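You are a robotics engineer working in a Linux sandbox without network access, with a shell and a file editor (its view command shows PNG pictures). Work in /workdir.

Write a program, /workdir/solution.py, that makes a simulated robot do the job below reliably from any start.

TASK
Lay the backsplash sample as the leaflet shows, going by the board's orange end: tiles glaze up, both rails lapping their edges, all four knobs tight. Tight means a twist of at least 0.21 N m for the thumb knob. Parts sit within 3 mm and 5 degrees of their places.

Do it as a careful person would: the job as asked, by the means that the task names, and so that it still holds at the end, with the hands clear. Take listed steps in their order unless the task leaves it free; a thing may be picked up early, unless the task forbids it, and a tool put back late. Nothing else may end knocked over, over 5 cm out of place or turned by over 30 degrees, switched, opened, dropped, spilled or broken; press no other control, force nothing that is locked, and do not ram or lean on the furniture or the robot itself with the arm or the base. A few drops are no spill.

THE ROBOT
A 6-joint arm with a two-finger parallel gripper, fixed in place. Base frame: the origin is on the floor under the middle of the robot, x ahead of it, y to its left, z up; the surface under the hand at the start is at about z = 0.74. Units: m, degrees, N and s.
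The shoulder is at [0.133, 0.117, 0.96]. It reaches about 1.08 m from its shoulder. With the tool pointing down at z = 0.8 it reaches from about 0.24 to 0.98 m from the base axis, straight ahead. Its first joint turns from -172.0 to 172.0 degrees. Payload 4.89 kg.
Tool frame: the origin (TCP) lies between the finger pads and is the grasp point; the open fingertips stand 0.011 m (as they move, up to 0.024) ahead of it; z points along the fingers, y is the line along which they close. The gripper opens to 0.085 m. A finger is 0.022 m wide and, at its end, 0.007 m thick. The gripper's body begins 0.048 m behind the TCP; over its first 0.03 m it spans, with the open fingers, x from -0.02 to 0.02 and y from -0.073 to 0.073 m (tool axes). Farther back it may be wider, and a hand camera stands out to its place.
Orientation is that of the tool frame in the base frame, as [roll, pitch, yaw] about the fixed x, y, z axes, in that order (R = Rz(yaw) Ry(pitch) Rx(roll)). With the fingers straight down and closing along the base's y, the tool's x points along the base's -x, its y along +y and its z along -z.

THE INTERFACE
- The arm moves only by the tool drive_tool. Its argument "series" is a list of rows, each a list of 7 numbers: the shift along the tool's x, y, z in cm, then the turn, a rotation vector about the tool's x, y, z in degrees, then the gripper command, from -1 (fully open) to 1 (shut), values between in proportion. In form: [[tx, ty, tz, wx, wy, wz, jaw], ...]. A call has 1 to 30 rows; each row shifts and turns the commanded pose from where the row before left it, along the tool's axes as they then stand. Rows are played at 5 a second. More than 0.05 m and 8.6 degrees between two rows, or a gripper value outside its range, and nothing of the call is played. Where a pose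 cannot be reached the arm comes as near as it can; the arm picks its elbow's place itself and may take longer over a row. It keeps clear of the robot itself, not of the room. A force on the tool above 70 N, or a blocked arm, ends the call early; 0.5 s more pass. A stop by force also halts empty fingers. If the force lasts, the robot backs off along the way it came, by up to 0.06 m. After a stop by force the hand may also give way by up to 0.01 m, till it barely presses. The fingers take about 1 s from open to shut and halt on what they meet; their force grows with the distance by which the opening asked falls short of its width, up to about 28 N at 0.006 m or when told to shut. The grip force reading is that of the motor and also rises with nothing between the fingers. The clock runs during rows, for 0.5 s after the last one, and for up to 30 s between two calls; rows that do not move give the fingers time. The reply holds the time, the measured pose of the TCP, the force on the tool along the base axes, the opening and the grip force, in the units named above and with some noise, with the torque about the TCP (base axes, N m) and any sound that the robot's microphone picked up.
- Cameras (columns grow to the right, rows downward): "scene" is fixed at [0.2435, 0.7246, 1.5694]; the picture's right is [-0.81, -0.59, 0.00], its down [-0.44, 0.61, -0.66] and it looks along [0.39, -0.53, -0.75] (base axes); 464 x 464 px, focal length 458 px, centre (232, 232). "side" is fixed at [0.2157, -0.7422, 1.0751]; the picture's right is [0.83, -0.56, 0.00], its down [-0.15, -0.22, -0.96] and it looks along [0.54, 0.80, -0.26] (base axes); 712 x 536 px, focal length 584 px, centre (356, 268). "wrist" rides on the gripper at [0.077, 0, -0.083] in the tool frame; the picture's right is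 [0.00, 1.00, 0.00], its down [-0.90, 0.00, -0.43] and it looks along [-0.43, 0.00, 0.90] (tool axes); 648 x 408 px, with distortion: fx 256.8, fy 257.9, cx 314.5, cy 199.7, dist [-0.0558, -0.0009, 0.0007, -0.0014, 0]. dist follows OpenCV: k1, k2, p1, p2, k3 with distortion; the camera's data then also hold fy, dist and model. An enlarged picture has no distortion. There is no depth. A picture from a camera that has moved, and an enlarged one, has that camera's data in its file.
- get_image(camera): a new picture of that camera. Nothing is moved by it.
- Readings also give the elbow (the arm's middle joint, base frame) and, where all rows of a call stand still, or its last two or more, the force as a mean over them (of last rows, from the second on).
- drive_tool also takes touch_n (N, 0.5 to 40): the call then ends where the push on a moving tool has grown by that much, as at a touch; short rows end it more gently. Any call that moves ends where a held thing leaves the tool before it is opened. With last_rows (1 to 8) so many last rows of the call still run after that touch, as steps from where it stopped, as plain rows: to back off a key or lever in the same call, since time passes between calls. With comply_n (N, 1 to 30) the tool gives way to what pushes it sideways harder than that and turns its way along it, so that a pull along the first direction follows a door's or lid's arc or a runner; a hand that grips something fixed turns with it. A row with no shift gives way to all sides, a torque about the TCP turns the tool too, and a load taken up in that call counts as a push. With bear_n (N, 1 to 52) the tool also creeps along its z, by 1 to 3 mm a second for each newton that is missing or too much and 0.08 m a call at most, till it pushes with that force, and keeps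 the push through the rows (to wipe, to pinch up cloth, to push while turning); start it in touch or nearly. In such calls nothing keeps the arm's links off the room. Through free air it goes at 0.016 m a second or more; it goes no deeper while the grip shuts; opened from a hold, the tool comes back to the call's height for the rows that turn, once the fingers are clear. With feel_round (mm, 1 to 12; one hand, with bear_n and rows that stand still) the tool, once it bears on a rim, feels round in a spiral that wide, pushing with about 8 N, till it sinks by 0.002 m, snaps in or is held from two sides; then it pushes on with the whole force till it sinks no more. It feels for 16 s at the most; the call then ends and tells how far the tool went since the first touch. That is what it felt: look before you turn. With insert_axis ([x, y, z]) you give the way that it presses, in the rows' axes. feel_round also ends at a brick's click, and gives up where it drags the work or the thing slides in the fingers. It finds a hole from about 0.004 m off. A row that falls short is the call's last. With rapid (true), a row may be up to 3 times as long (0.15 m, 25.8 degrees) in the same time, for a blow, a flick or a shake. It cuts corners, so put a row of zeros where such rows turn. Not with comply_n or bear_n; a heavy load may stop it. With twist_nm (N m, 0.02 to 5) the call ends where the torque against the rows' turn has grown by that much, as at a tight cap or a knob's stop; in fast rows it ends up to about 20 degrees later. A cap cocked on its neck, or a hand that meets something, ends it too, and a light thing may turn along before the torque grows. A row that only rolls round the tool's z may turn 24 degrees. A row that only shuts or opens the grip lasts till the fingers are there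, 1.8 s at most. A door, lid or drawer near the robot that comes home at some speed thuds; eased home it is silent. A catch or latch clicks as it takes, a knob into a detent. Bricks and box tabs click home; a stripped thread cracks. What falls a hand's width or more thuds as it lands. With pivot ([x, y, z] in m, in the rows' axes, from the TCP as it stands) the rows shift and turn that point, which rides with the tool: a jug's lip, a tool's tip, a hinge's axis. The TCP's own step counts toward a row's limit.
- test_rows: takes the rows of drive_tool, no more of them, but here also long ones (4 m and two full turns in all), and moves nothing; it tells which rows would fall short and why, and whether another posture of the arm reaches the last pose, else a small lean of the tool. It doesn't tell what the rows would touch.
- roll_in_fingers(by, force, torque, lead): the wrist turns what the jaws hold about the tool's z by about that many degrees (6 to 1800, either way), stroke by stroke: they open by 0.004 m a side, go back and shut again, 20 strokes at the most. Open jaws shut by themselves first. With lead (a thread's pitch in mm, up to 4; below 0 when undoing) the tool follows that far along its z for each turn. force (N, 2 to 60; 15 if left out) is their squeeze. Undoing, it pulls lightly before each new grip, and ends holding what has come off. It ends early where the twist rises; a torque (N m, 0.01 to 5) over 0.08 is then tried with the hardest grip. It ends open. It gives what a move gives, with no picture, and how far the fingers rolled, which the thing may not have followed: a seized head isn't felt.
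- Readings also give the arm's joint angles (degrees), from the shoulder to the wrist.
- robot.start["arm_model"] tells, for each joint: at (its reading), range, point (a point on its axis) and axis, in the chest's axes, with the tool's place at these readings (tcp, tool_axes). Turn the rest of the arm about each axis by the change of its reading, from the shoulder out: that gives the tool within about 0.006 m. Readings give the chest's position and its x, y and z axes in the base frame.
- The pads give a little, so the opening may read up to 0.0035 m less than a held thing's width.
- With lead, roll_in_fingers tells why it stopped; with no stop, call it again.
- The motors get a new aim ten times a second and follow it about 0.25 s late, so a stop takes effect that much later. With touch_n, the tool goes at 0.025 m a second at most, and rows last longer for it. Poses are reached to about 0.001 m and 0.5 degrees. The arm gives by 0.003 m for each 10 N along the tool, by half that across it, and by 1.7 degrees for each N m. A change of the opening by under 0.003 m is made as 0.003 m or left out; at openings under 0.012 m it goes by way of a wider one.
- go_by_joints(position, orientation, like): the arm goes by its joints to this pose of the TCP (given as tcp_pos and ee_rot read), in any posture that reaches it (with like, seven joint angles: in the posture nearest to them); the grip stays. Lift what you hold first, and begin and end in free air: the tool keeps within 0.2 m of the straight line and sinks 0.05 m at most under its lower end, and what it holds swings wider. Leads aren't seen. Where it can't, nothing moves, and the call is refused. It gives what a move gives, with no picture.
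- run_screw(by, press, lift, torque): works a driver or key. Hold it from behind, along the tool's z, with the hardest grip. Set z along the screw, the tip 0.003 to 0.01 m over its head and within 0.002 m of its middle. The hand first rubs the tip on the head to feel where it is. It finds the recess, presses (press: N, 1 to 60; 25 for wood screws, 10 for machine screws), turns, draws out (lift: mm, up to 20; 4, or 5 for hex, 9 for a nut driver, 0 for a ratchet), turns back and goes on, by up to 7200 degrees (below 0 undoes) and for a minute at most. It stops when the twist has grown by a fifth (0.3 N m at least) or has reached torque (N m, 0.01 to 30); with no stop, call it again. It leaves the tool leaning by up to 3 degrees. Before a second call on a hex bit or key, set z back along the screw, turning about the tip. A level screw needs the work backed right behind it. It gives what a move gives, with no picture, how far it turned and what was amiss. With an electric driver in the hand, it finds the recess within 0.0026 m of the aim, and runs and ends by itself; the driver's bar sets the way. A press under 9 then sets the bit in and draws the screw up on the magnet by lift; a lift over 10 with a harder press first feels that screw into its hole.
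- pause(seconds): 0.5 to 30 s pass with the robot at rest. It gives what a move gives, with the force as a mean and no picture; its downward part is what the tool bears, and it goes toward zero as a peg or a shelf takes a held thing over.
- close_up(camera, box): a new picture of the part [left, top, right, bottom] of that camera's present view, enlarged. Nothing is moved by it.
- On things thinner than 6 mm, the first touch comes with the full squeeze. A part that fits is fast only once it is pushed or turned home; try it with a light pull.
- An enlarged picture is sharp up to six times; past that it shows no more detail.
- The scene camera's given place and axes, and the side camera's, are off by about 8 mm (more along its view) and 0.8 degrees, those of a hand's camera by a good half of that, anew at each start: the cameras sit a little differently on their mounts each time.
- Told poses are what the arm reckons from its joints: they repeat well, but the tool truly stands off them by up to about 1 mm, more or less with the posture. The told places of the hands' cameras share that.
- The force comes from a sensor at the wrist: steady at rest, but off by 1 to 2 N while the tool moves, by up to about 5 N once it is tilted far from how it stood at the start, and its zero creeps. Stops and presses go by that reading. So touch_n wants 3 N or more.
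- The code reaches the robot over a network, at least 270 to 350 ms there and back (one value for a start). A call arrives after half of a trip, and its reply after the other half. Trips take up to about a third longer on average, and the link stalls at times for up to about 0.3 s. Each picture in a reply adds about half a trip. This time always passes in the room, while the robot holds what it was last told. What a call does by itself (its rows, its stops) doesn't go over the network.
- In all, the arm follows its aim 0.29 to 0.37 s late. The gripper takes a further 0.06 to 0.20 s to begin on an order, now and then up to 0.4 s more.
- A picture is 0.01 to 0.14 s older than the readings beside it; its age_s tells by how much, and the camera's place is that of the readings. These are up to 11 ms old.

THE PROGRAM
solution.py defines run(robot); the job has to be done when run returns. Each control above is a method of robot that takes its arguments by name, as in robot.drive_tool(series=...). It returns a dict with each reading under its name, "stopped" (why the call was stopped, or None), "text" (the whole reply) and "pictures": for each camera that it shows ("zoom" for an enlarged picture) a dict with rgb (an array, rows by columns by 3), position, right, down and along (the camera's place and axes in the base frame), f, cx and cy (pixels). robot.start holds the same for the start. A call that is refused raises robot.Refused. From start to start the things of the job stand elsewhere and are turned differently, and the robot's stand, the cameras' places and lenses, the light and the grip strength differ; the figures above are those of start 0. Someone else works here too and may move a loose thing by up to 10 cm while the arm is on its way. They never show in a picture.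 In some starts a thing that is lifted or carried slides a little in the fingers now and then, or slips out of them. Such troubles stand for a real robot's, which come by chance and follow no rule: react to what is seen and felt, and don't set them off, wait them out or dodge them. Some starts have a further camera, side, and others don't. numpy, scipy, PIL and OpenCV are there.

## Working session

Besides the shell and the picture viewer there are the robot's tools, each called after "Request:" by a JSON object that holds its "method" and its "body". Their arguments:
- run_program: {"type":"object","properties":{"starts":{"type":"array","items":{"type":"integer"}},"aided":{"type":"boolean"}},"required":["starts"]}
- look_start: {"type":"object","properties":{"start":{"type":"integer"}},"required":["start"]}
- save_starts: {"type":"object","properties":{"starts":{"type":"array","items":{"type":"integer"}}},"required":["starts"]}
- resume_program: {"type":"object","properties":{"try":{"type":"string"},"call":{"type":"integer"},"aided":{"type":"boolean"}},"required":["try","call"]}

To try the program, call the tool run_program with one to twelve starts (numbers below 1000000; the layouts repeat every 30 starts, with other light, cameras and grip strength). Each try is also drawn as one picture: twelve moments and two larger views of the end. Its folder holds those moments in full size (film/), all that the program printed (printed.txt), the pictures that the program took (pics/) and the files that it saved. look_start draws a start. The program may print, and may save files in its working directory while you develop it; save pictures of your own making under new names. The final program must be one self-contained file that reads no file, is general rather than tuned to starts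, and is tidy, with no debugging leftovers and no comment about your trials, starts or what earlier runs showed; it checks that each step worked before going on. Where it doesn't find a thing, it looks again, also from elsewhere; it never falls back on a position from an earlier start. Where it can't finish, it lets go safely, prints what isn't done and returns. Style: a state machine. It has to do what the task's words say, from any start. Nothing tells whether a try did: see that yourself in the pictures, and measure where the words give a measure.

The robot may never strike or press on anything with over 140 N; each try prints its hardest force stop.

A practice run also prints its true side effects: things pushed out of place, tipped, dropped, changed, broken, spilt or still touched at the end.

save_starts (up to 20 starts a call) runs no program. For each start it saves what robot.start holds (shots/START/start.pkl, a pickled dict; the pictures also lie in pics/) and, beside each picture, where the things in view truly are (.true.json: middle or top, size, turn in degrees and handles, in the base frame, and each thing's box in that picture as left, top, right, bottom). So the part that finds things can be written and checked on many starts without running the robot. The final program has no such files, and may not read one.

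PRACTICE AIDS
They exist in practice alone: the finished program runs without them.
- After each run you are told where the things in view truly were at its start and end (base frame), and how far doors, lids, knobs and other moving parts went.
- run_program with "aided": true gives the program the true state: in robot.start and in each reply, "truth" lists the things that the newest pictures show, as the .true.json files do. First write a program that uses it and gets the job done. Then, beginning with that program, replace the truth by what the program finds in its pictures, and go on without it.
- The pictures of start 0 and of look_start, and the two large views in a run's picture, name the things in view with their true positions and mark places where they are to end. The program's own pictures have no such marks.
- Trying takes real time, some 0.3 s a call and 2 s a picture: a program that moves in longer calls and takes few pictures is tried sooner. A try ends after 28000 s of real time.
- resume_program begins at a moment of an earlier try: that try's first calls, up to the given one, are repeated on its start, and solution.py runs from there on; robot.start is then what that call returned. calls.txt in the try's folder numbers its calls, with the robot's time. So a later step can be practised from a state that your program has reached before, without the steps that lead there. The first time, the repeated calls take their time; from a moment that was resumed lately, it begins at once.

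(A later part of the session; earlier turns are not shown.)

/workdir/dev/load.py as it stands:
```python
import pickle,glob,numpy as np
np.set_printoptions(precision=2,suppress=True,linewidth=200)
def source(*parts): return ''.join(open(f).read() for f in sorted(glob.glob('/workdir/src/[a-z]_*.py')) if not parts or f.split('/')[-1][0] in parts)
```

Request:
{"method": "run_program", "body": {"starts": [125,126,131,132,139,142,120,121,123,146]}}

```text
start 125: the program ran to its end; ended at 2847 s after 1079 calls; force stops 0; side effects: none; picture: runs/019_start125/film.png
truly, at the start (base frame, m): tile sample board middle [0.855, 0.054, 0.764], turned -92.0 degrees; black liner tile middle [0.673, 0.001, 0.746], turned -19.0 degrees; blue square tile middle [1.0, 0.398, 0.746], turned 12.0 degrees; green long tile middle [0.693, 0.409, 0.746], turned 159.0 degrees; green long tile middle [0.738, 0.509, 0.746], turned -12.0 degrees; white long tile middle [0.896, 0.387, 0.746], turned 11.0 degrees; white long tile middle [0.92, 0.505, 0.746], turned 67.0 degrees; blue square tile middle [0.98, -0.323, 0.746], turned -7.0 degrees; white long tile middle [0.711, -0.275, 0.746], turned -16.0 degrees; white long tile middle [0.707, -0.456, 0.746], turned 121.0 degrees; green long tile middle [0.895, -0.283, 0.746], turned -90.0 degrees; green long tile middle [0.873, -0.423, 0.746], turned 39.0 degrees; edge rail middle [0.805, 0.294, 0.748], turned 180.0 degrees; edge rail middle [0.805, -0.194, 0.748], turned 0.0 degrees; thumb knob middle [0.698, 0.201, 0.748], turned -106.0 degrees; thumb knob middle [0.609, 0.196, 0.748], turned -151.0 degrees
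truly, at the end (base frame, m): tile sample board middle [0.852, 0.054, 0.764], turned -91.0 degrees; black liner tile middle [0.852, 0.044, 0.766], turned -91.0 degrees; blue square tile middle [0.849, -0.05, 0.766], turned -1.0 degrees; green long tile middle [0.909, 0.164, 0.766], turned 89.0 degrees; green long tile middle [0.878, 0.005, 0.766], turned 179.0 degrees; white long tile middle [0.905, -0.078, 0.766], turned 89.0 degrees; white long tile middle [0.796, -0.021, 0.766], turned -91.0 degrees; blue square tile middle [0.853, 0.137, 0.766], turned -1.0 degrees; white long tile middle [0.879, 0.082, 0.766], turned -1.0 degrees; white long tile middle [0.826, 0.192, 0.766], turned 180.0 degrees; green long tile middle [0.798, 0.109, 0.766], turned 88.0 degrees; green long tile middle [0.821, -0.104, 0.766], turned -1.0 degrees; edge rail middle [0.759, 0.045, 0.768], turned -91.0 degrees; edge rail middle [0.943, 0.041, 0.768], turned 89.0 degrees; thumb knob middle [0.756, 0.175, 0.785], turned -133.0 degrees; thumb knob middle [0.947, -0.088, 0.785], turned -168.0 degrees
align: the green part has slid in the fingers
align: the green part has slid in the fingers
align: the green part has slid in the fingers
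align: stopped in row 6: the held thing left the tool; the commanded pose is now the measured one
align: stopped in row 11: the held thing left the tool; the commanded pose is now the measured one
The sample is laid.

start 126: the program ran to its end; ended at 4080 s after 1782 calls; force stops 0; side effects: none; picture: runs/019_start126/film.png
truly, at the start (base frame, m): tile sample board middle [0.86, 0.049, 0.764], turned -90.0 degrees; black liner tile middle [0.605, 0.078, 0.746], turned 3.0 degrees; blue square tile middle [0.977, 0.442, 0.746], turned 145.0 degrees; green long tile middle [0.64, 0.48, 0.746], turned -86.0 degrees; green long tile middle [0.734, 0.488, 0.746], turned -105.0 degrees; white long tile middle [0.783, 0.368, 0.746], turned 7.0 degrees; white long tile middle [0.95, 0.571, 0.746], turned -152.0 degrees; blue square tile middle [1.085, -0.259, 0.746], turned -3.0 degrees; white long tile middle [0.687, -0.313, 0.746], turned -2.0 degrees; white long tile middle [0.767, -0.451, 0.746], turned 87.0 degrees; green long tile middle [0.848, -0.277, 0.746], turned -6.0 degrees; green long tile middle [0.862, -0.424, 0.746], turned -101.0 degrees; edge rail middle [0.8, 0.29, 0.748], turned -179.0 degrees; edge rail middle [0.819, -0.201, 0.748], turned -1.0 degrees; thumb knob middle [0.672, 0.204, 0.748], turned -100.0 degrees; thumb knob middle [0.62, 0.226, 0.748], turned -161.0 degrees
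truly, at the end (base frame, m): tile sample board middle [0.857, 0.049, 0.764], turned -89.0 degrees; black liner tile middle [0.857, 0.038, 0.766], turned -89.0 degrees; blue square tile middle [0.855, 0.132, 0.766], turned 91.0 degrees; green long tile middle [0.832, -0.11, 0.766], turned -179.0 degrees; green long tile middle [0.909, 0.161, 0.766], turned 91.0 degrees; white long tile middle [0.884, 0.077, 0.766], turned 0.0 degrees; white long tile middle [0.803, -0.028, 0.766], turned 91.0 degrees; blue square tile middle [0.858, -0.054, 0.766], turned 91.0 degrees; white long tile middle [0.827, 0.186, 0.766], turned 1.0 degrees; white long tile middle [0.914, -0.081, 0.766], turned -89.0 degrees; green long tile middle [0.8, 0.103, 0.766], turned 91.0 degrees; green long tile middle [0.885, 0.002, 0.766], turned 1.0 degrees; edge rail middle [0.765, 0.036, 0.768], turned -89.0 degrees; edge rail middle [0.949, 0.04, 0.768], turned 91.0 degrees; thumb knob middle [0.757, 0.167, 0.785], turned -116.0 degrees; thumb knob middle [0.952, 0.171, 0.785], turned -171.0 degrees
align: the green part has slid in the fingers
align: the green part has slid in the fingers
align: the green part has slid in the fingers
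align: something is in the way under the hand
align: the green part has slid in the fingers
align: the green part has slid in the fingers
align: the green part has slid in the fingers
align: the green part has slid in the fingers
align: the green part has slid in the fingers
align: the green part has slid in the fingers
The sample is laid.

start 131: the program ran to its end; ended at 2249 s after 757 calls; force stops 0; side effects: none; picture: runs/019_start131/film.png
truly, at the start (base frame, m): tile sample board middle [0.723, 0.097, 0.764], turned -90.0 degrees; black liner tile middle [0.476, 0.101, 0.746], turned -2.0 degrees; blue square tile middle [0.921, 0.451, 0.746], turned 118.0 degrees; green long tile middle [0.558, 0.412, 0.746], turned 172.0 degrees; green long tile middle [0.545, 0.561, 0.746], turned 1.0 degrees; white long tile middle [0.669, 0.434, 0.746], turned 93.0 degrees; white long tile middle [0.684, 0.572, 0.746], turned 26.0 degrees; blue square tile middle [0.854, -0.194, 0.746], turned -9.0 degrees; white long tile middle [0.595, -0.25, 0.746], turned 0.0 degrees; white long tile middle [0.569, -0.368, 0.746], turned 8.0 degrees; green long tile middle [0.742, -0.253, 0.746], turned 171.0 degrees; green long tile middle [0.785, -0.387, 0.746], turned 35.0 degrees; edge rail middle [0.659, 0.344, 0.748], turned -180.0 degrees; edge rail middle [0.629, -0.146, 0.748], turned -4.0 degrees; thumb knob middle [0.562, 0.158, 0.748], turned -104.0 degrees; thumb knob middle [0.536, 0.287, 0.748], turned 106.0 degrees
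truly, at the end (base frame, m): tile sample board middle [0.722, 0.097, 0.764], turned -90.0 degrees; black liner tile middle [0.722, 0.088, 0.766], turned -90.0 degrees; blue square tile middle [0.722, -0.006, 0.766], turned 90.0 degrees; green long tile middle [0.776, 0.208, 0.766], turned 90.0 degrees; green long tile middle [0.666, 0.153, 0.766], turned 90.0 degrees; white long tile middle [0.667, 0.021, 0.766], turned 90.0 degrees; white long tile middle [0.749, 0.125, 0.766], turned 0.0 degrees; blue square tile middle [0.722, 0.18, 0.766], turned 0.0 degrees; white long tile middle [0.694, 0.236, 0.766], turned 0.0 degrees; white long tile middle [0.776, -0.033, 0.766], turned 90.0 degrees; green long tile middle [0.694, -0.061, 0.766], turned 0.0 degrees; green long tile middle [0.749, 0.049, 0.766], turned 0.0 degrees; edge rail middle [0.629, 0.087, 0.768], turned -90.0 degrees; edge rail middle [0.813, 0.087, 0.768], turned 90.0 degrees; thumb knob middle [0.624, -0.043, 0.785], turned -134.0 degrees; thumb knob middle [0.625, 0.217, 0.785], turned 64.0 degrees
align: the green part has slid in the fingers
pick: the green part is no longer in its place
The sample is laid.

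start 132: the program ran to its end; ended at 2715 s after 1061 calls; force stops 0; side effects: none; picture: runs/019_start132/film.png
truly, at the start (base frame, m): tile sample board middle [0.842, 0.004, 0.764], turned -87.0 degrees; black liner tile middle [0.691, -0.033, 0.746], turned 1.0 degrees; blue square tile middle [1.035, 0.382, 0.746], turned -87.0 degrees; green long tile middle [0.692, 0.378, 0.746], turned -8.0 degrees; green long tile middle [0.683, 0.511, 0.746], turned 14.0 degrees; white long tile middle [0.871, 0.364, 0.746], turned 11.0 degrees; white long tile middle [0.924, 0.501, 0.746], turned -135.0 degrees; blue square tile middle [0.923, -0.404, 0.746], turned 30.0 degrees; white long tile middle [0.675, -0.329, 0.746], turned 2.0 degrees; white long tile middle [0.647, -0.442, 0.746], turned -11.0 degrees; green long tile middle [0.829, -0.323, 0.746], turned 3.0 degrees; green long tile middle [0.812, -0.421, 0.746], turned 22.0 degrees; edge rail middle [0.807, 0.254, 0.748], turned -178.0 degrees; edge rail middle [0.782, -0.25, 0.748], turned -4.0 degrees; thumb knob middle [0.682, 0.17, 0.748], turned 112.0 degrees; thumb knob middle [0.656, 0.094, 0.748], turned -90.0 degrees
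truly, at the end (base frame, m): tile sample board middle [0.842, 0.004, 0.764], turned -87.0 degrees; black liner tile middle [0.842, -0.006, 0.766], turned 93.0 degrees; blue square tile middle [0.847, -0.099, 0.766], turned -87.0 degrees; green long tile middle [0.871, -0.043, 0.766], turned 3.0 degrees; green long tile middle [0.784, 0.057, 0.766], turned 92.0 degrees; white long tile middle [0.868, 0.033, 0.766], turned 3.0 degrees; white long tile middle [0.79, -0.074, 0.766], turned 93.0 degrees; blue square tile middle [0.838, 0.087, 0.766], turned 92.0 degrees; white long tile middle [0.903, -0.123, 0.766], turned 93.0 degrees; white long tile middle [0.808, 0.141, 0.766], turned 3.0 degrees; green long tile middle [0.821, -0.155, 0.766], turned -178.0 degrees; green long tile middle [0.891, 0.118, 0.766], turned -87.0 degrees; edge rail middle [0.807, 0.254, 0.748], turned -178.0 degrees; edge rail middle [0.919, -0.008, 0.783], turned 93.0 degrees; thumb knob middle [0.682, 0.17, 0.748], turned 112.0 degrees; thumb knob middle [0.656, 0.094, 0.748], turned -90.0 degrees
align: the green part has slid in the fingers
align: the white part has slid in the fingers
align: the white part has slid in the fingers
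align: stopped in row 20: the held thing left the tool; the commanded pose is now the measured one
pick: out of reach, approached as far as the arm can
pick: out of reach, approached as far as the arm can
pick: out of reach, approached as far as the arm can
pick: out of reach, approached as far as the arm can
pick: out of reach, approached as far as the arm can
pick: out of reach, approached as far as the arm can
pick: out of reach, approached as far as the arm can
pick: out of reach, approached as far as the arm can
pick: out of reach, approached as far as the arm can
pick: out of reach, approached as far as the arm can
pick: out of reach, approached as far as the arm can
pick: out of reach, approached as far as the arm can
pick: out of reach, approached as far as the arm can
pick: out of reach, approached as far as the arm can
Not done: 2 rail, 4 knob

start 139: the program ran to its end; ended at 2251 s after 773 calls; force stops 0; side effects: none; picture: runs/019_start139/film.png
truly, at the start (base frame, m): tile sample board middle [0.854, 0.068, 0.764], turned -90.0 degrees; black liner tile middle [0.694, -0.005, 0.746], turned 2.0 degrees; blue square tile middle [1.051, 0.283, 0.746], turned -158.0 degrees; green long tile middle [0.657, 0.393, 0.746], turned -92.0 degrees; green long tile middle [0.666, 0.568, 0.746], turned -35.0 degrees; white long tile middle [0.854, 0.373, 0.746], turned -7.0 degrees; white long tile middle [0.896, 0.506, 0.746], turned 94.0 degrees; blue square tile middle [0.974, -0.319, 0.746], turned 68.0 degrees; white long tile middle [0.677, -0.308, 0.746], turned 8.0 degrees; white long tile middle [0.696, -0.445, 0.746], turned -111.0 degrees; green long tile middle [0.856, -0.279, 0.746], turned -1.0 degrees; green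 long tile middle [0.807, -0.422, 0.746], turned -86.0 degrees; edge rail middle [0.779, 0.299, 0.748], turned -179.0 degrees; edge rail middle [0.824, -0.193, 0.748], turned 1.0 degrees; thumb knob middle [0.698, 0.227, 0.748], turned -96.0 degrees; thumb knob middle [0.67, 0.148, 0.748], turned -64.0 degrees
truly, at the end (base frame, m): tile sample board middle [0.852, 0.067, 0.764], turned -89.0 degrees; black liner tile middle [0.851, 0.057, 0.766], turned 91.0 degrees; blue square tile middle [0.852, -0.036, 0.766], turned -179.0 degrees; green long tile middle [0.796, 0.122, 0.766], turned -89.0 degrees; green long tile middle [0.825, -0.09, 0.766], turned 1.0 degrees; white long tile middle [0.878, 0.095, 0.766], turned 0.0 degrees; white long tile middle [0.797, -0.008, 0.766], turned -90.0 degrees; blue square tile middle [0.851, 0.15, 0.766], turned 90.0 degrees; white long tile middle [0.822, 0.205, 0.766], turned 0.0 degrees; white long tile middle [0.908, -0.063, 0.766], turned 90.0 degrees; green long tile middle [0.906, 0.179, 0.766], turned -90.0 degrees; green long tile middle [0.88, 0.019, 0.766], turned 1.0 degrees; edge rail middle [0.759, 0.055, 0.768], turned -89.0 degrees; edge rail middle [0.943, 0.057, 0.768], turned 91.0 degrees; thumb knob middle [0.948, 0.188, 0.785], turned -97.0 degrees; thumb knob middle [0.753, 0.186, 0.785], turned -79.0 degrees
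pick: the rail part is no longer in its place
The sample is laid.

start 142: the program ran to its end; ended at 2358 s after 881 calls; force stops 0; side effects: none; picture: runs/019_start142/film.png
truly, at the start (base frame, m): tile sample board middle [0.878, 0.139, 0.764], turned -92.0 degrees; black liner tile middle [0.677, 0.164, 0.746], turned -1.0 degrees; blue square tile middle [0.962, 0.516, 0.746], turned -75.0 degrees; green long tile middle [0.679, 0.5, 0.746], turned -173.0 degrees; green long tile middle [0.684, 0.645, 0.746], turned -35.0 degrees; white long tile middle [0.829, 0.473, 0.746], turned 4.0 degrees; white long tile middle [0.816, 0.61, 0.746], turned 157.0 degrees; blue square tile middle [0.957, -0.183, 0.746], turned 120.0 degrees; white long tile middle [0.704, -0.205, 0.746], turned -170.0 degrees; white long tile middle [0.731, -0.373, 0.746], turned 165.0 degrees; green long tile middle [0.835, -0.164, 0.746], turned -1.0 degrees; green long tile middle [0.959, -0.293, 0.746], turned 87.0 degrees; edge rail middle [0.807, 0.399, 0.748], turned 178.0 degrees; edge rail middle [0.805, -0.094, 0.748], turned 0.0 degrees; thumb knob middle [0.641, 0.34, 0.748], turned -88.0 degrees; thumb knob middle [0.628, 0.253, 0.748], turned -126.0 degrees
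truly, at the end (base frame, m): tile sample board middle [0.844, 0.138, 0.764], turned -84.0 degrees; black liner tile middle [0.846, 0.128, 0.766], turned -84.0 degrees; blue square tile middle [0.855, 0.036, 0.766], turned -84.0 degrees; green long tile middle [0.783, 0.187, 0.766], turned -84.0 degrees; green long tile middle [0.877, 0.093, 0.766], turned 7.0 degrees; white long tile middle [0.913, 0.014, 0.766], turned 96.0 degrees; white long tile middle [0.798, 0.057, 0.766], turned 95.0 degrees; blue square tile middle [0.835, 0.222, 0.766], turned 96.0 degrees; white long tile middle [0.801, 0.272, 0.766], turned -173.0 degrees; white long tile middle [0.869, 0.169, 0.766], turned -175.0 degrees; green long tile middle [0.886, 0.254, 0.766], turned -84.0 degrees; green long tile middle [0.835, -0.022, 0.766], turned -174.0 degrees; edge rail middle [0.937, 0.138, 0.768], turned 96.0 degrees; edge rail middle [0.754, 0.118, 0.768], turned -83.0 degrees; thumb knob middle [0.734, 0.247, 0.785], turned -101.0 degrees; thumb knob middle [0.957, 0.01, 0.785], turned -161.0 degrees
align: stopped in row 5: the held thing left the tool; the commanded pose is now the measured one
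The sample is laid.

start 120: the program ran to its end; ended at 2164 s after 757 calls; force stops 0; side effects: none; picture: runs/019_start120/film.png
truly, at the start (base frame, m): tile sample board middle [0.78, 0.091, 0.764], turned -84.0 degrees; black liner tile middle [0.619, 0.07, 0.746], turned 2.0 degrees; blue square tile middle [1.034, 0.387, 0.746], turned 115.0 degrees; green long tile middle [0.645, 0.433, 0.746], turned 1.0 degrees; green long tile middle [0.664, 0.563, 0.746], turned -102.0 degrees; white long tile middle [0.814, 0.455, 0.746], turned 17.0 degrees; white long tile middle [0.776, 0.569, 0.746], turned 97.0 degrees; blue square tile middle [0.887, -0.248, 0.746], turned -115.0 degrees; white long tile middle [0.647, -0.184, 0.746], turned 12.0 degrees; white long tile middle [0.634, -0.29, 0.746], turned 170.0 degrees; green long tile middle [0.785, -0.225, 0.746], turned 0.0 degrees; green long tile middle [0.829, -0.35, 0.746], turned -158.0 degrees; edge rail middle [0.755, 0.354, 0.748], turned -177.0 degrees; edge rail middle [0.894, -0.165, 0.748], turned 1.0 degrees; thumb knob middle [0.614, 0.292, 0.748], turned -99.0 degrees; thumb knob middle [0.611, 0.209, 0.748], turned -170.0 degrees
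truly, at the end (base frame, m): tile sample board middle [0.779, 0.091, 0.764], turned -83.0 degrees; black liner tile middle [0.78, 0.081, 0.766], turned -84.0 degrees; blue square tile middle [0.791, -0.011, 0.766], turned 97.0 degrees; green long tile middle [0.812, 0.046, 0.766], turned 7.0 degrees; green long tile middle [0.821, 0.208, 0.766], turned 97.0 degrees; white long tile middle [0.803, 0.122, 0.766], turned 6.0 degrees; white long tile middle [0.733, 0.009, 0.766], turned -83.0 degrees; blue square tile middle [0.77, 0.173, 0.766], turned -84.0 degrees; white long tile middle [0.849, -0.032, 0.766], turned 96.0 degrees; white long tile middle [0.735, 0.225, 0.766], turned -174.0 degrees; green long tile middle [0.77, -0.069, 0.766], turned 7.0 degrees; green long tile middle [0.718, 0.139, 0.766], turned -83.0 degrees; edge rail middle [0.689, 0.07, 0.768], turned -83.0 degrees; edge rail middle [0.872, 0.091, 0.768], turned 96.0 degrees; thumb knob middle [0.669, 0.199, 0.785], turned -123.0 degrees; thumb knob middle [0.862, 0.221, 0.785], turned -173.0 degrees
align: the green part has slid in the fingers
The sample is laid.

start 121: the program ran to its end; ended at 2241 s after 828 calls; force stops 0; side effects: none; picture: runs/019_start121/film.png
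truly, at the start (base frame, m): tile sample board middle [0.813, 0.053, 0.764], turned -86.0 degrees; black liner tile middle [0.618, 0.025, 0.746], turned 151.0 degrees; blue square tile middle [0.996, 0.395, 0.746], turned 96.0 degrees; green long tile middle [0.66, 0.406, 0.746], turned -44.0 degrees; green long tile middle [0.735, 0.553, 0.746], turned 148.0 degrees; white long tile middle [0.788, 0.387, 0.746], turned 5.0 degrees; white long tile middle [0.808, 0.459, 0.746], turned -1.0 degrees; blue square tile middle [0.987, -0.186, 0.746], turned -97.0 degrees; white long tile middle [0.678, -0.302, 0.746], turned -98.0 degrees; white long tile middle [0.652, -0.436, 0.746], turned 83.0 degrees; green long tile middle [0.799, -0.272, 0.746], turned 1.0 degrees; green long tile middle [0.825, -0.379, 0.746], turned 115.0 degrees; edge rail middle [0.789, 0.3, 0.748], turned 2.0 degrees; edge rail middle [0.746, -0.205, 0.748], turned 1.0 degrees; thumb knob middle [0.606, 0.225, 0.748], turned -105.0 degrees; thumb knob middle [0.582, 0.173, 0.748], turned -105.0 degrees
truly, at the end (base frame, m): tile sample board middle [0.812, 0.053, 0.764], turned -86.0 degrees; black liner tile middle [0.813, 0.043, 0.766], turned 94.0 degrees; blue square tile middle [0.807, 0.136, 0.766], turned 4.0 degrees; green long tile middle [0.795, -0.107, 0.766], turned 4.0 degrees; green long tile middle [0.842, 0.007, 0.766], turned -176.0 degrees; white long tile middle [0.762, -0.025, 0.766], turned -86.0 degrees; white long tile middle [0.837, 0.083, 0.766], turned 3.0 degrees; blue square tile middle [0.818, -0.05, 0.766], turned -86.0 degrees; white long tile middle [0.876, -0.074, 0.766], turned 94.0 degrees; white long tile middle [0.775, 0.189, 0.766], turned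 -176.0 degrees; green long tile middle [0.86, 0.167, 0.766], turned -87.0 degrees; green long tile middle [0.754, 0.105, 0.766], turned -87.0 degrees; edge rail middle [0.721, 0.037, 0.768], turned -86.0 degrees; edge rail middle [0.905, 0.049, 0.768], turned 94.0 degrees; thumb knob middle [0.919, -0.08, 0.785], turned -137.0 degrees; thumb knob middle [0.707, 0.167, 0.785], turned -112.0 degrees
pick: the white part isn't in the fingers as it should be
The sample is laid.

start 123: the program ran to its end; ended at 2161 s after 770 calls; force stops 0; side effects: none; picture: runs/019_start123/film.png
truly, at the start (base frame, m): tile sample board middle [0.699, 0.086, 0.764], turned 90.0 degrees; black liner tile middle [0.534, 0.157, 0.746], turned -20.0 degrees; blue square tile middle [0.955, 0.464, 0.746], turned 83.0 degrees; green long tile middle [0.523, 0.462, 0.746], turned -12.0 degrees; green long tile middle [0.569, 0.583, 0.746], turned 124.0 degrees; white long tile middle [0.682, 0.426, 0.746], turned 11.0 degrees; white long tile middle [0.704, 0.562, 0.746], turned 38.0 degrees; blue square tile middle [0.838, -0.274, 0.746], turned 145.0 degrees; white long tile middle [0.556, -0.254, 0.746], turned 8.0 degrees; white long tile middle [0.525, -0.41, 0.746], turned 79.0 degrees; green long tile middle [0.688, -0.263, 0.746], turned 24.0 degrees; green long tile middle [0.673, -0.392, 0.746], turned -176.0 degrees; edge rail middle [0.644, 0.352, 0.748], turned -178.0 degrees; edge rail middle [0.706, -0.15, 0.748], turned -1.0 degrees; thumb knob middle [0.544, 0.279, 0.748], turned -168.0 degrees; thumb knob middle [0.46, 0.214, 0.748], turned 122.0 degrees
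truly, at the end (base frame, m): tile sample board middle [0.699, 0.086, 0.764], turned 89.0 degrees; black liner tile middle [0.698, 0.096, 0.766], turned -90.0 degrees; blue square tile middle [0.7, 0.189, 0.766], turned 89.0 degrees; green long tile middle [0.672, 0.134, 0.766], turned 0.0 degrees; green long tile middle [0.727, 0.244, 0.766], turned 0.0 degrees; white long tile middle [0.724, -0.052, 0.766], turned 0.0 degrees; white long tile middle [0.67, 0.058, 0.766], turned -1.0 degrees; blue square tile middle [0.697, 0.003, 0.766], turned 179.0 degrees; white long tile middle [0.644, 0.217, 0.766], turned -90.0 degrees; white long tile middle [0.755, 0.161, 0.766], turned -91.0 degrees; green long tile middle [0.753, 0.03, 0.766], turned 89.0 degrees; green long tile middle [0.643, -0.024, 0.766], turned -90.0 degrees; edge rail middle [0.791, 0.096, 0.768], turned 90.0 degrees; edge rail middle [0.606, 0.098, 0.768], turned -90.0 degrees; thumb knob middle [0.795, -0.035, 0.785], turned 135.0 degrees; thumb knob middle [0.6, -0.033, 0.785], turned 81.0 degrees
pick: the blue part is no longer in its place
align: stopped in row 20: the held thing left the tool; the commanded pose is now the measured one
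The sample is laid.

start 146: the program ran to its end; ended at 2614 s after 939 calls; force stops 0; side effects: none; picture: runs/019_start146/film.png
truly, at the start (base frame, m): tile sample board middle [0.656, 0.115, 0.764], turned -91.0 degrees; black liner tile middle [0.493, 0.084, 0.746], turned -162.0 degrees; blue square tile middle [0.888, 0.422, 0.746], turned -8.0 degrees; green long tile middle [0.545, 0.44, 0.746], turned 126.0 degrees; green long tile middle [0.618, 0.57, 0.746], turned -156.0 degrees; white long tile middle [0.673, 0.442, 0.746], turned -5.0 degrees; white long tile middle [0.856, 0.531, 0.746], turned -177.0 degrees; blue square tile middle [0.799, -0.215, 0.746], turned 79.0 degrees; white long tile middle [0.521, -0.208, 0.746], turned 0.0 degrees; white long tile middle [0.598, -0.342, 0.746], turned -6.0 degrees; green long tile middle [0.662, -0.232, 0.746], turned 8.0 degrees; green long tile middle [0.832, -0.334, 0.746], turned 166.0 degrees; edge rail middle [0.655, 0.345, 0.748], turned -180.0 degrees; edge rail middle [0.703, -0.13, 0.748], turned -2.0 degrees; thumb knob middle [0.487, 0.274, 0.748], turned -147.0 degrees; thumb knob middle [0.456, 0.215, 0.748], turned -11.0 degrees
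truly, at the end (base frame, m): tile sample board middle [0.656, 0.115, 0.764], turned -91.0 degrees; black liner tile middle [0.655, 0.106, 0.766], turned -91.0 degrees; blue square tile middle [0.653, 0.012, 0.766], turned -1.0 degrees; green long tile middle [0.625, -0.042, 0.766], turned -1.0 degrees; green long tile middle [0.713, 0.224, 0.766], turned 89.0 degrees; white long tile middle [0.708, -0.017, 0.766], turned 89.0 degrees; white long tile middle [0.599, 0.04, 0.766], turned -91.0 degrees; blue square tile middle [0.657, 0.198, 0.766], turned 89.0 degrees; white long tile middle [0.684, 0.142, 0.766], turned -1.0 degrees; white long tile middle [0.631, 0.253, 0.766], turned 0.0 degrees; green long tile middle [0.602, 0.171, 0.766], turned 89.0 degrees; green long tile middle [0.682, 0.066, 0.766], turned -2.0 degrees; edge rail middle [0.563, 0.106, 0.768], turned -91.0 degrees; edge rail middle [0.747, 0.103, 0.768], turned 89.0 degrees; thumb knob middle [0.755, 0.233, 0.785], turned 178.0 degrees; thumb knob middle [0.556, -0.023, 0.785], turned -122.0 degrees
align: the green part has slid in the fingers
align: stopped in row 16: the held thing left the tool; the commanded pose is now the measured one
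align: the rail part has slid in the fingers
recover: stopped in row 3: the held thing left the tool; the commanded pose is now the measured one
The sample is laid.
```

```bash
cd /workdir; grep -B2 "TROUBLE align the .* slid" runs/019*/log.txt | grep -E "fit (green|white|rail|blue|liner)" | cut -c1-170; echo; grep -h SHORT runs/019*/log.txt | head -4; grep -c SHORT runs/019*/log.txt; grep -n -m1 -B22 "SHORT" runs/019_start132/log.txt | cut -c1-260
```

```text
runs/019_start120/log.txt-  390.4     fit green v [38] sup 0.60 d [-0.6, 0.29, 0.0] [0.0, -0.0, 0.08] at [0.7181, 0.1395, 0.8071] 96.6
runs/019_start125/log.txt-  473.9     fit green v [46] sup 0.68 d [-1.08, 0.1, -0.0] [-0.0, 0.0, -0.29] at [0.9074, 0.161, 0.8107] 88.6
runs/019_start125/log.txt-  898.4     fit green v [96] sup 0.46 d [0.12, 0.48, -0.0] [0.0, 0.0, 0.4] at [0.8222, -0.104, 0.7808] -0.5
runs/019_start125/log.txt- 1005.7     fit green v [113] sup 0.68 d [-3.19, 0.0, -0.0] [-0.0, -0.0, -0.09] at [0.8191, -0.104, 0.8084] -1.1
runs/019_start126/log.txt-  525.0     fit green v [49] sup 0.66 d [2.57, -0.29, -0.0] [-0.0, -0.0, 0.22] at [0.8007, 0.1051, 0.8071] 91.4
runs/019_start126/log.txt-  657.6     fit green v [70] sup 0.61 d [-2.58, 0.07, 0.0] [0.0, -0.0, 0.19] at [0.8012, 0.1057, 0.8076] -88.8
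runs/019_start126/log.txt-  826.4     fit green v [95] sup 0.66 d [0.19, 0.2, -0.0] [0.0, 0.0, 0.1] at [0.8006, 0.1037, 0.8081] 90.9
runs/019_start126/log.txt- 1190.2     fit green v [149] sup 0.60 d [3.3, 0.41, -0.0] [-0.0, -0.0, 0.09] at [0.8007, 0.1061, 0.8078] 91.4
runs/019_start126/log.txt- 1343.1     fit green v [172] sup 0.61 d [1.31, -0.11, 0.0] [-0.0, -0.0, 0.11] at [0.801, 0.1046, 0.8079] 91.3
runs/019_start126/log.txt- 1468.1     fit green v [195] sup 0.65 d [1.56, 0.15, -0.0] [0.0, -0.0, 0.01] at [0.8004, 0.1049, 0.8082] 91.5
runs/019_start126/log.txt- 1669.8     fit green v [230] sup 0.63 d [3.88, 0.18, 0.0] [-0.0, -0.0, 0.03] at [0.8005, 0.1067, 0.8075] 91.1
runs/019_start126/log.txt- 1912.9     fit green v [267] sup 0.69 d [0.56, 0.09, -0.0] [0.0, -0.0, 0.02] at [0.8007, 0.1035, 0.8076] 91.2
runs/019_start126/log.txt- 2475.8     fit green v [336] sup 0.61 d [-3.88, -0.08, -0.0] [-0.0, -0.0, 0.11] at [0.8285, -0.11, 0.7791] 1.0
runs/019_start131/log.txt-  306.4     fit green v [31] sup 0.66 d [-0.07, -0.16, 0.0] [-0.0, 0.0, -0.39] at [0.7773, 0.2071, 0.809] 89.7
runs/019_start132/log.txt-  521.4     fit green v [49] sup 0.69 d [1.95, 0.2, -0.0] [-0.0, -0.0, 0.02] at [0.7833, 0.0589, 0.808] 92.9
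runs/019_start132/log.txt-  958.5     fit white v [94] sup 0.65 d [0.21, -0.69, 0.0] [0.0, -0.0, 0.49] at [0.9031, -0.1238, 0.7797] 93.0
runs/019_start132/log.txt- 1063.9     fit white v [109] sup 0.58 d [0.72, 0.36, 0.0] [0.0, 0.0, 0.67] at [0.9042, -0.1245, 0.8093] -86.9
runs/019_start146/log.txt-  308.2     fit green v [32] sup 0.68 d [0.08, -0.08, 0.0] [0.0, 0.0, -0.01] at [0.7132, 0.2245, 0.7795] 89.0
runs/019_start146/log.txt- 1370.0     fit rail v [154] sup 0.37 d [-1.96, -0.72, -0.0] [-0.0, 0.0, -0.66] at [0.5625, 0.1085, 0.8065] -91.6

 1459.7     SHORT row 29 (row 29: joint 3 at its end (1 is at the shoulder); short by 0.022 m and 0.0 degrees) [0.9028, -0.0074, 0.8314] [-163.4, 0.1, 92.3]
 1551.1     SHORT row 28 (row 28: joint 3 at its end (1 is at the shoulder); short by 0.017 m and 0.0 degrees) [0.9073, -0.0077, 0.8357] [-164.6, -1.5, 93.1]
 1642.1     SHORT row 28 (row 28: joint 3 at its end (1 is at the shoulder); short by 0.02 m and 0.0 degrees) [0.9049, -0.0075, 0.8341] [-164.0, -1.1, 93.1]
 1731.1     SHORT row 29 (row 29: joint 3 at its end (1 is at the shoulder); short by 0.021 m and 0.0 degrees) [0.9041, -0.0076, 0.8341] [-163.9, -0.6, 92.9]
runs/019_start120/log.txt:0
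runs/019_start121/log.txt:0
runs/019_start123/log.txt:0
runs/019_start125/log.txt:0
runs/019_start126/log.txt:0
runs/019_start131/log.txt:0
runs/019_start132/log.txt:14
runs/019_start139/log.txt:0
runs/019_start142/log.txt:0
runs/019_start146/log.txt:0
458- 1377.1     picked rail [-40.0, 0.0, 16.8] up [0.0, 0.0, 1.0] w 0.0344 [-40.0, 0.0, 16.9]
459- 1377.1 align 11 rail call 638
460- 1377.1     STOP stopped in row 20: the held thing left the tool; the commanded pose is now the measured one [-0.5, -0.4, -0.7] [0.9342, -0.0411, 0.8289]
461- 1382.0 TROUBLE align stopped in row 20: the held thing left the tool; the commanded pose is now the measured one w 0.0
462- 1382.0 recover 11 rail call 639
463- 1384.0 survey 11 rail call 640
464- 1417.9 find_board 11 rail call 657
465- 1417.9 measure_board 11 rail call 657
466- 1428.8     fit board v [152, 153] sup 0.69 d [-1.24, 1.13, 0.0] [0.0, 0.0, -0.32] at [0.8418, -0.0058, 0.7601] -87.3
467- 1428.8     fit board v [152, 153] sup 0.74 d [-0.07, 0.0, 0.0] [0.0, 0.0, -0.0] at [0.8418, -0.0057, 0.7601] -87.3
468- 1428.8 map_parts 11 rail call 661
469- 1428.8     loose [('rail', [0.808, 0.256, 0.757], -177), ('knob', [0.656, 0.092, 0.757], 0), ('knob', [0.662, -0.17, 0.757], 0), ('knob', [0.682, 0.17, 0.757], 0), ('knob', [0.614, -0.08, 0.757], 0), ('rail', [0.908, -0.008, 0.805], 93)] leaflet [1.044, -
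470- 1428.8     cpu 15.1
471- 1428.8 choose 11 rail call 661
472- 1428.8 make_plan 11 rail call 661
473- 1428.8 inspect 11 rail call 661
474- 1459.7     search rail v [154, 155, 156, 157] sup 0.80 from [0.908, -0.008, 0.805] 93 to [0.9205, -0.008, 0.7951] -87.4 up [-0.0, -0.29, 0.96] low 33.7
475- 1459.7     cpu 6.8
476- 1459.7 choose 11 rail call 669
477- 1459.7 make_plan 11 rail call 669
478- 1459.7     plan rail [0.92, -0.008, 0.795] 0.004 [0.0, 0.0, 16.8] None []
479- 1459.7 pick 11 rail call 669
480: 1459.7     SHORT row 29 (row 29: joint 3 at its end (1 is at the shoulder); short by 0.022 m and 0.0 degrees) [0.9028, -0.0074, 0.8314] [-163.4, 0.1, 92.3]
```

```bash
cd /workdir && python dev/v.py 3 1.0 0 0 019_start126:49,70,95,149,230,336 019_start125:46,96,113 019_start132:49,94,109
```

```text
(no output)
```

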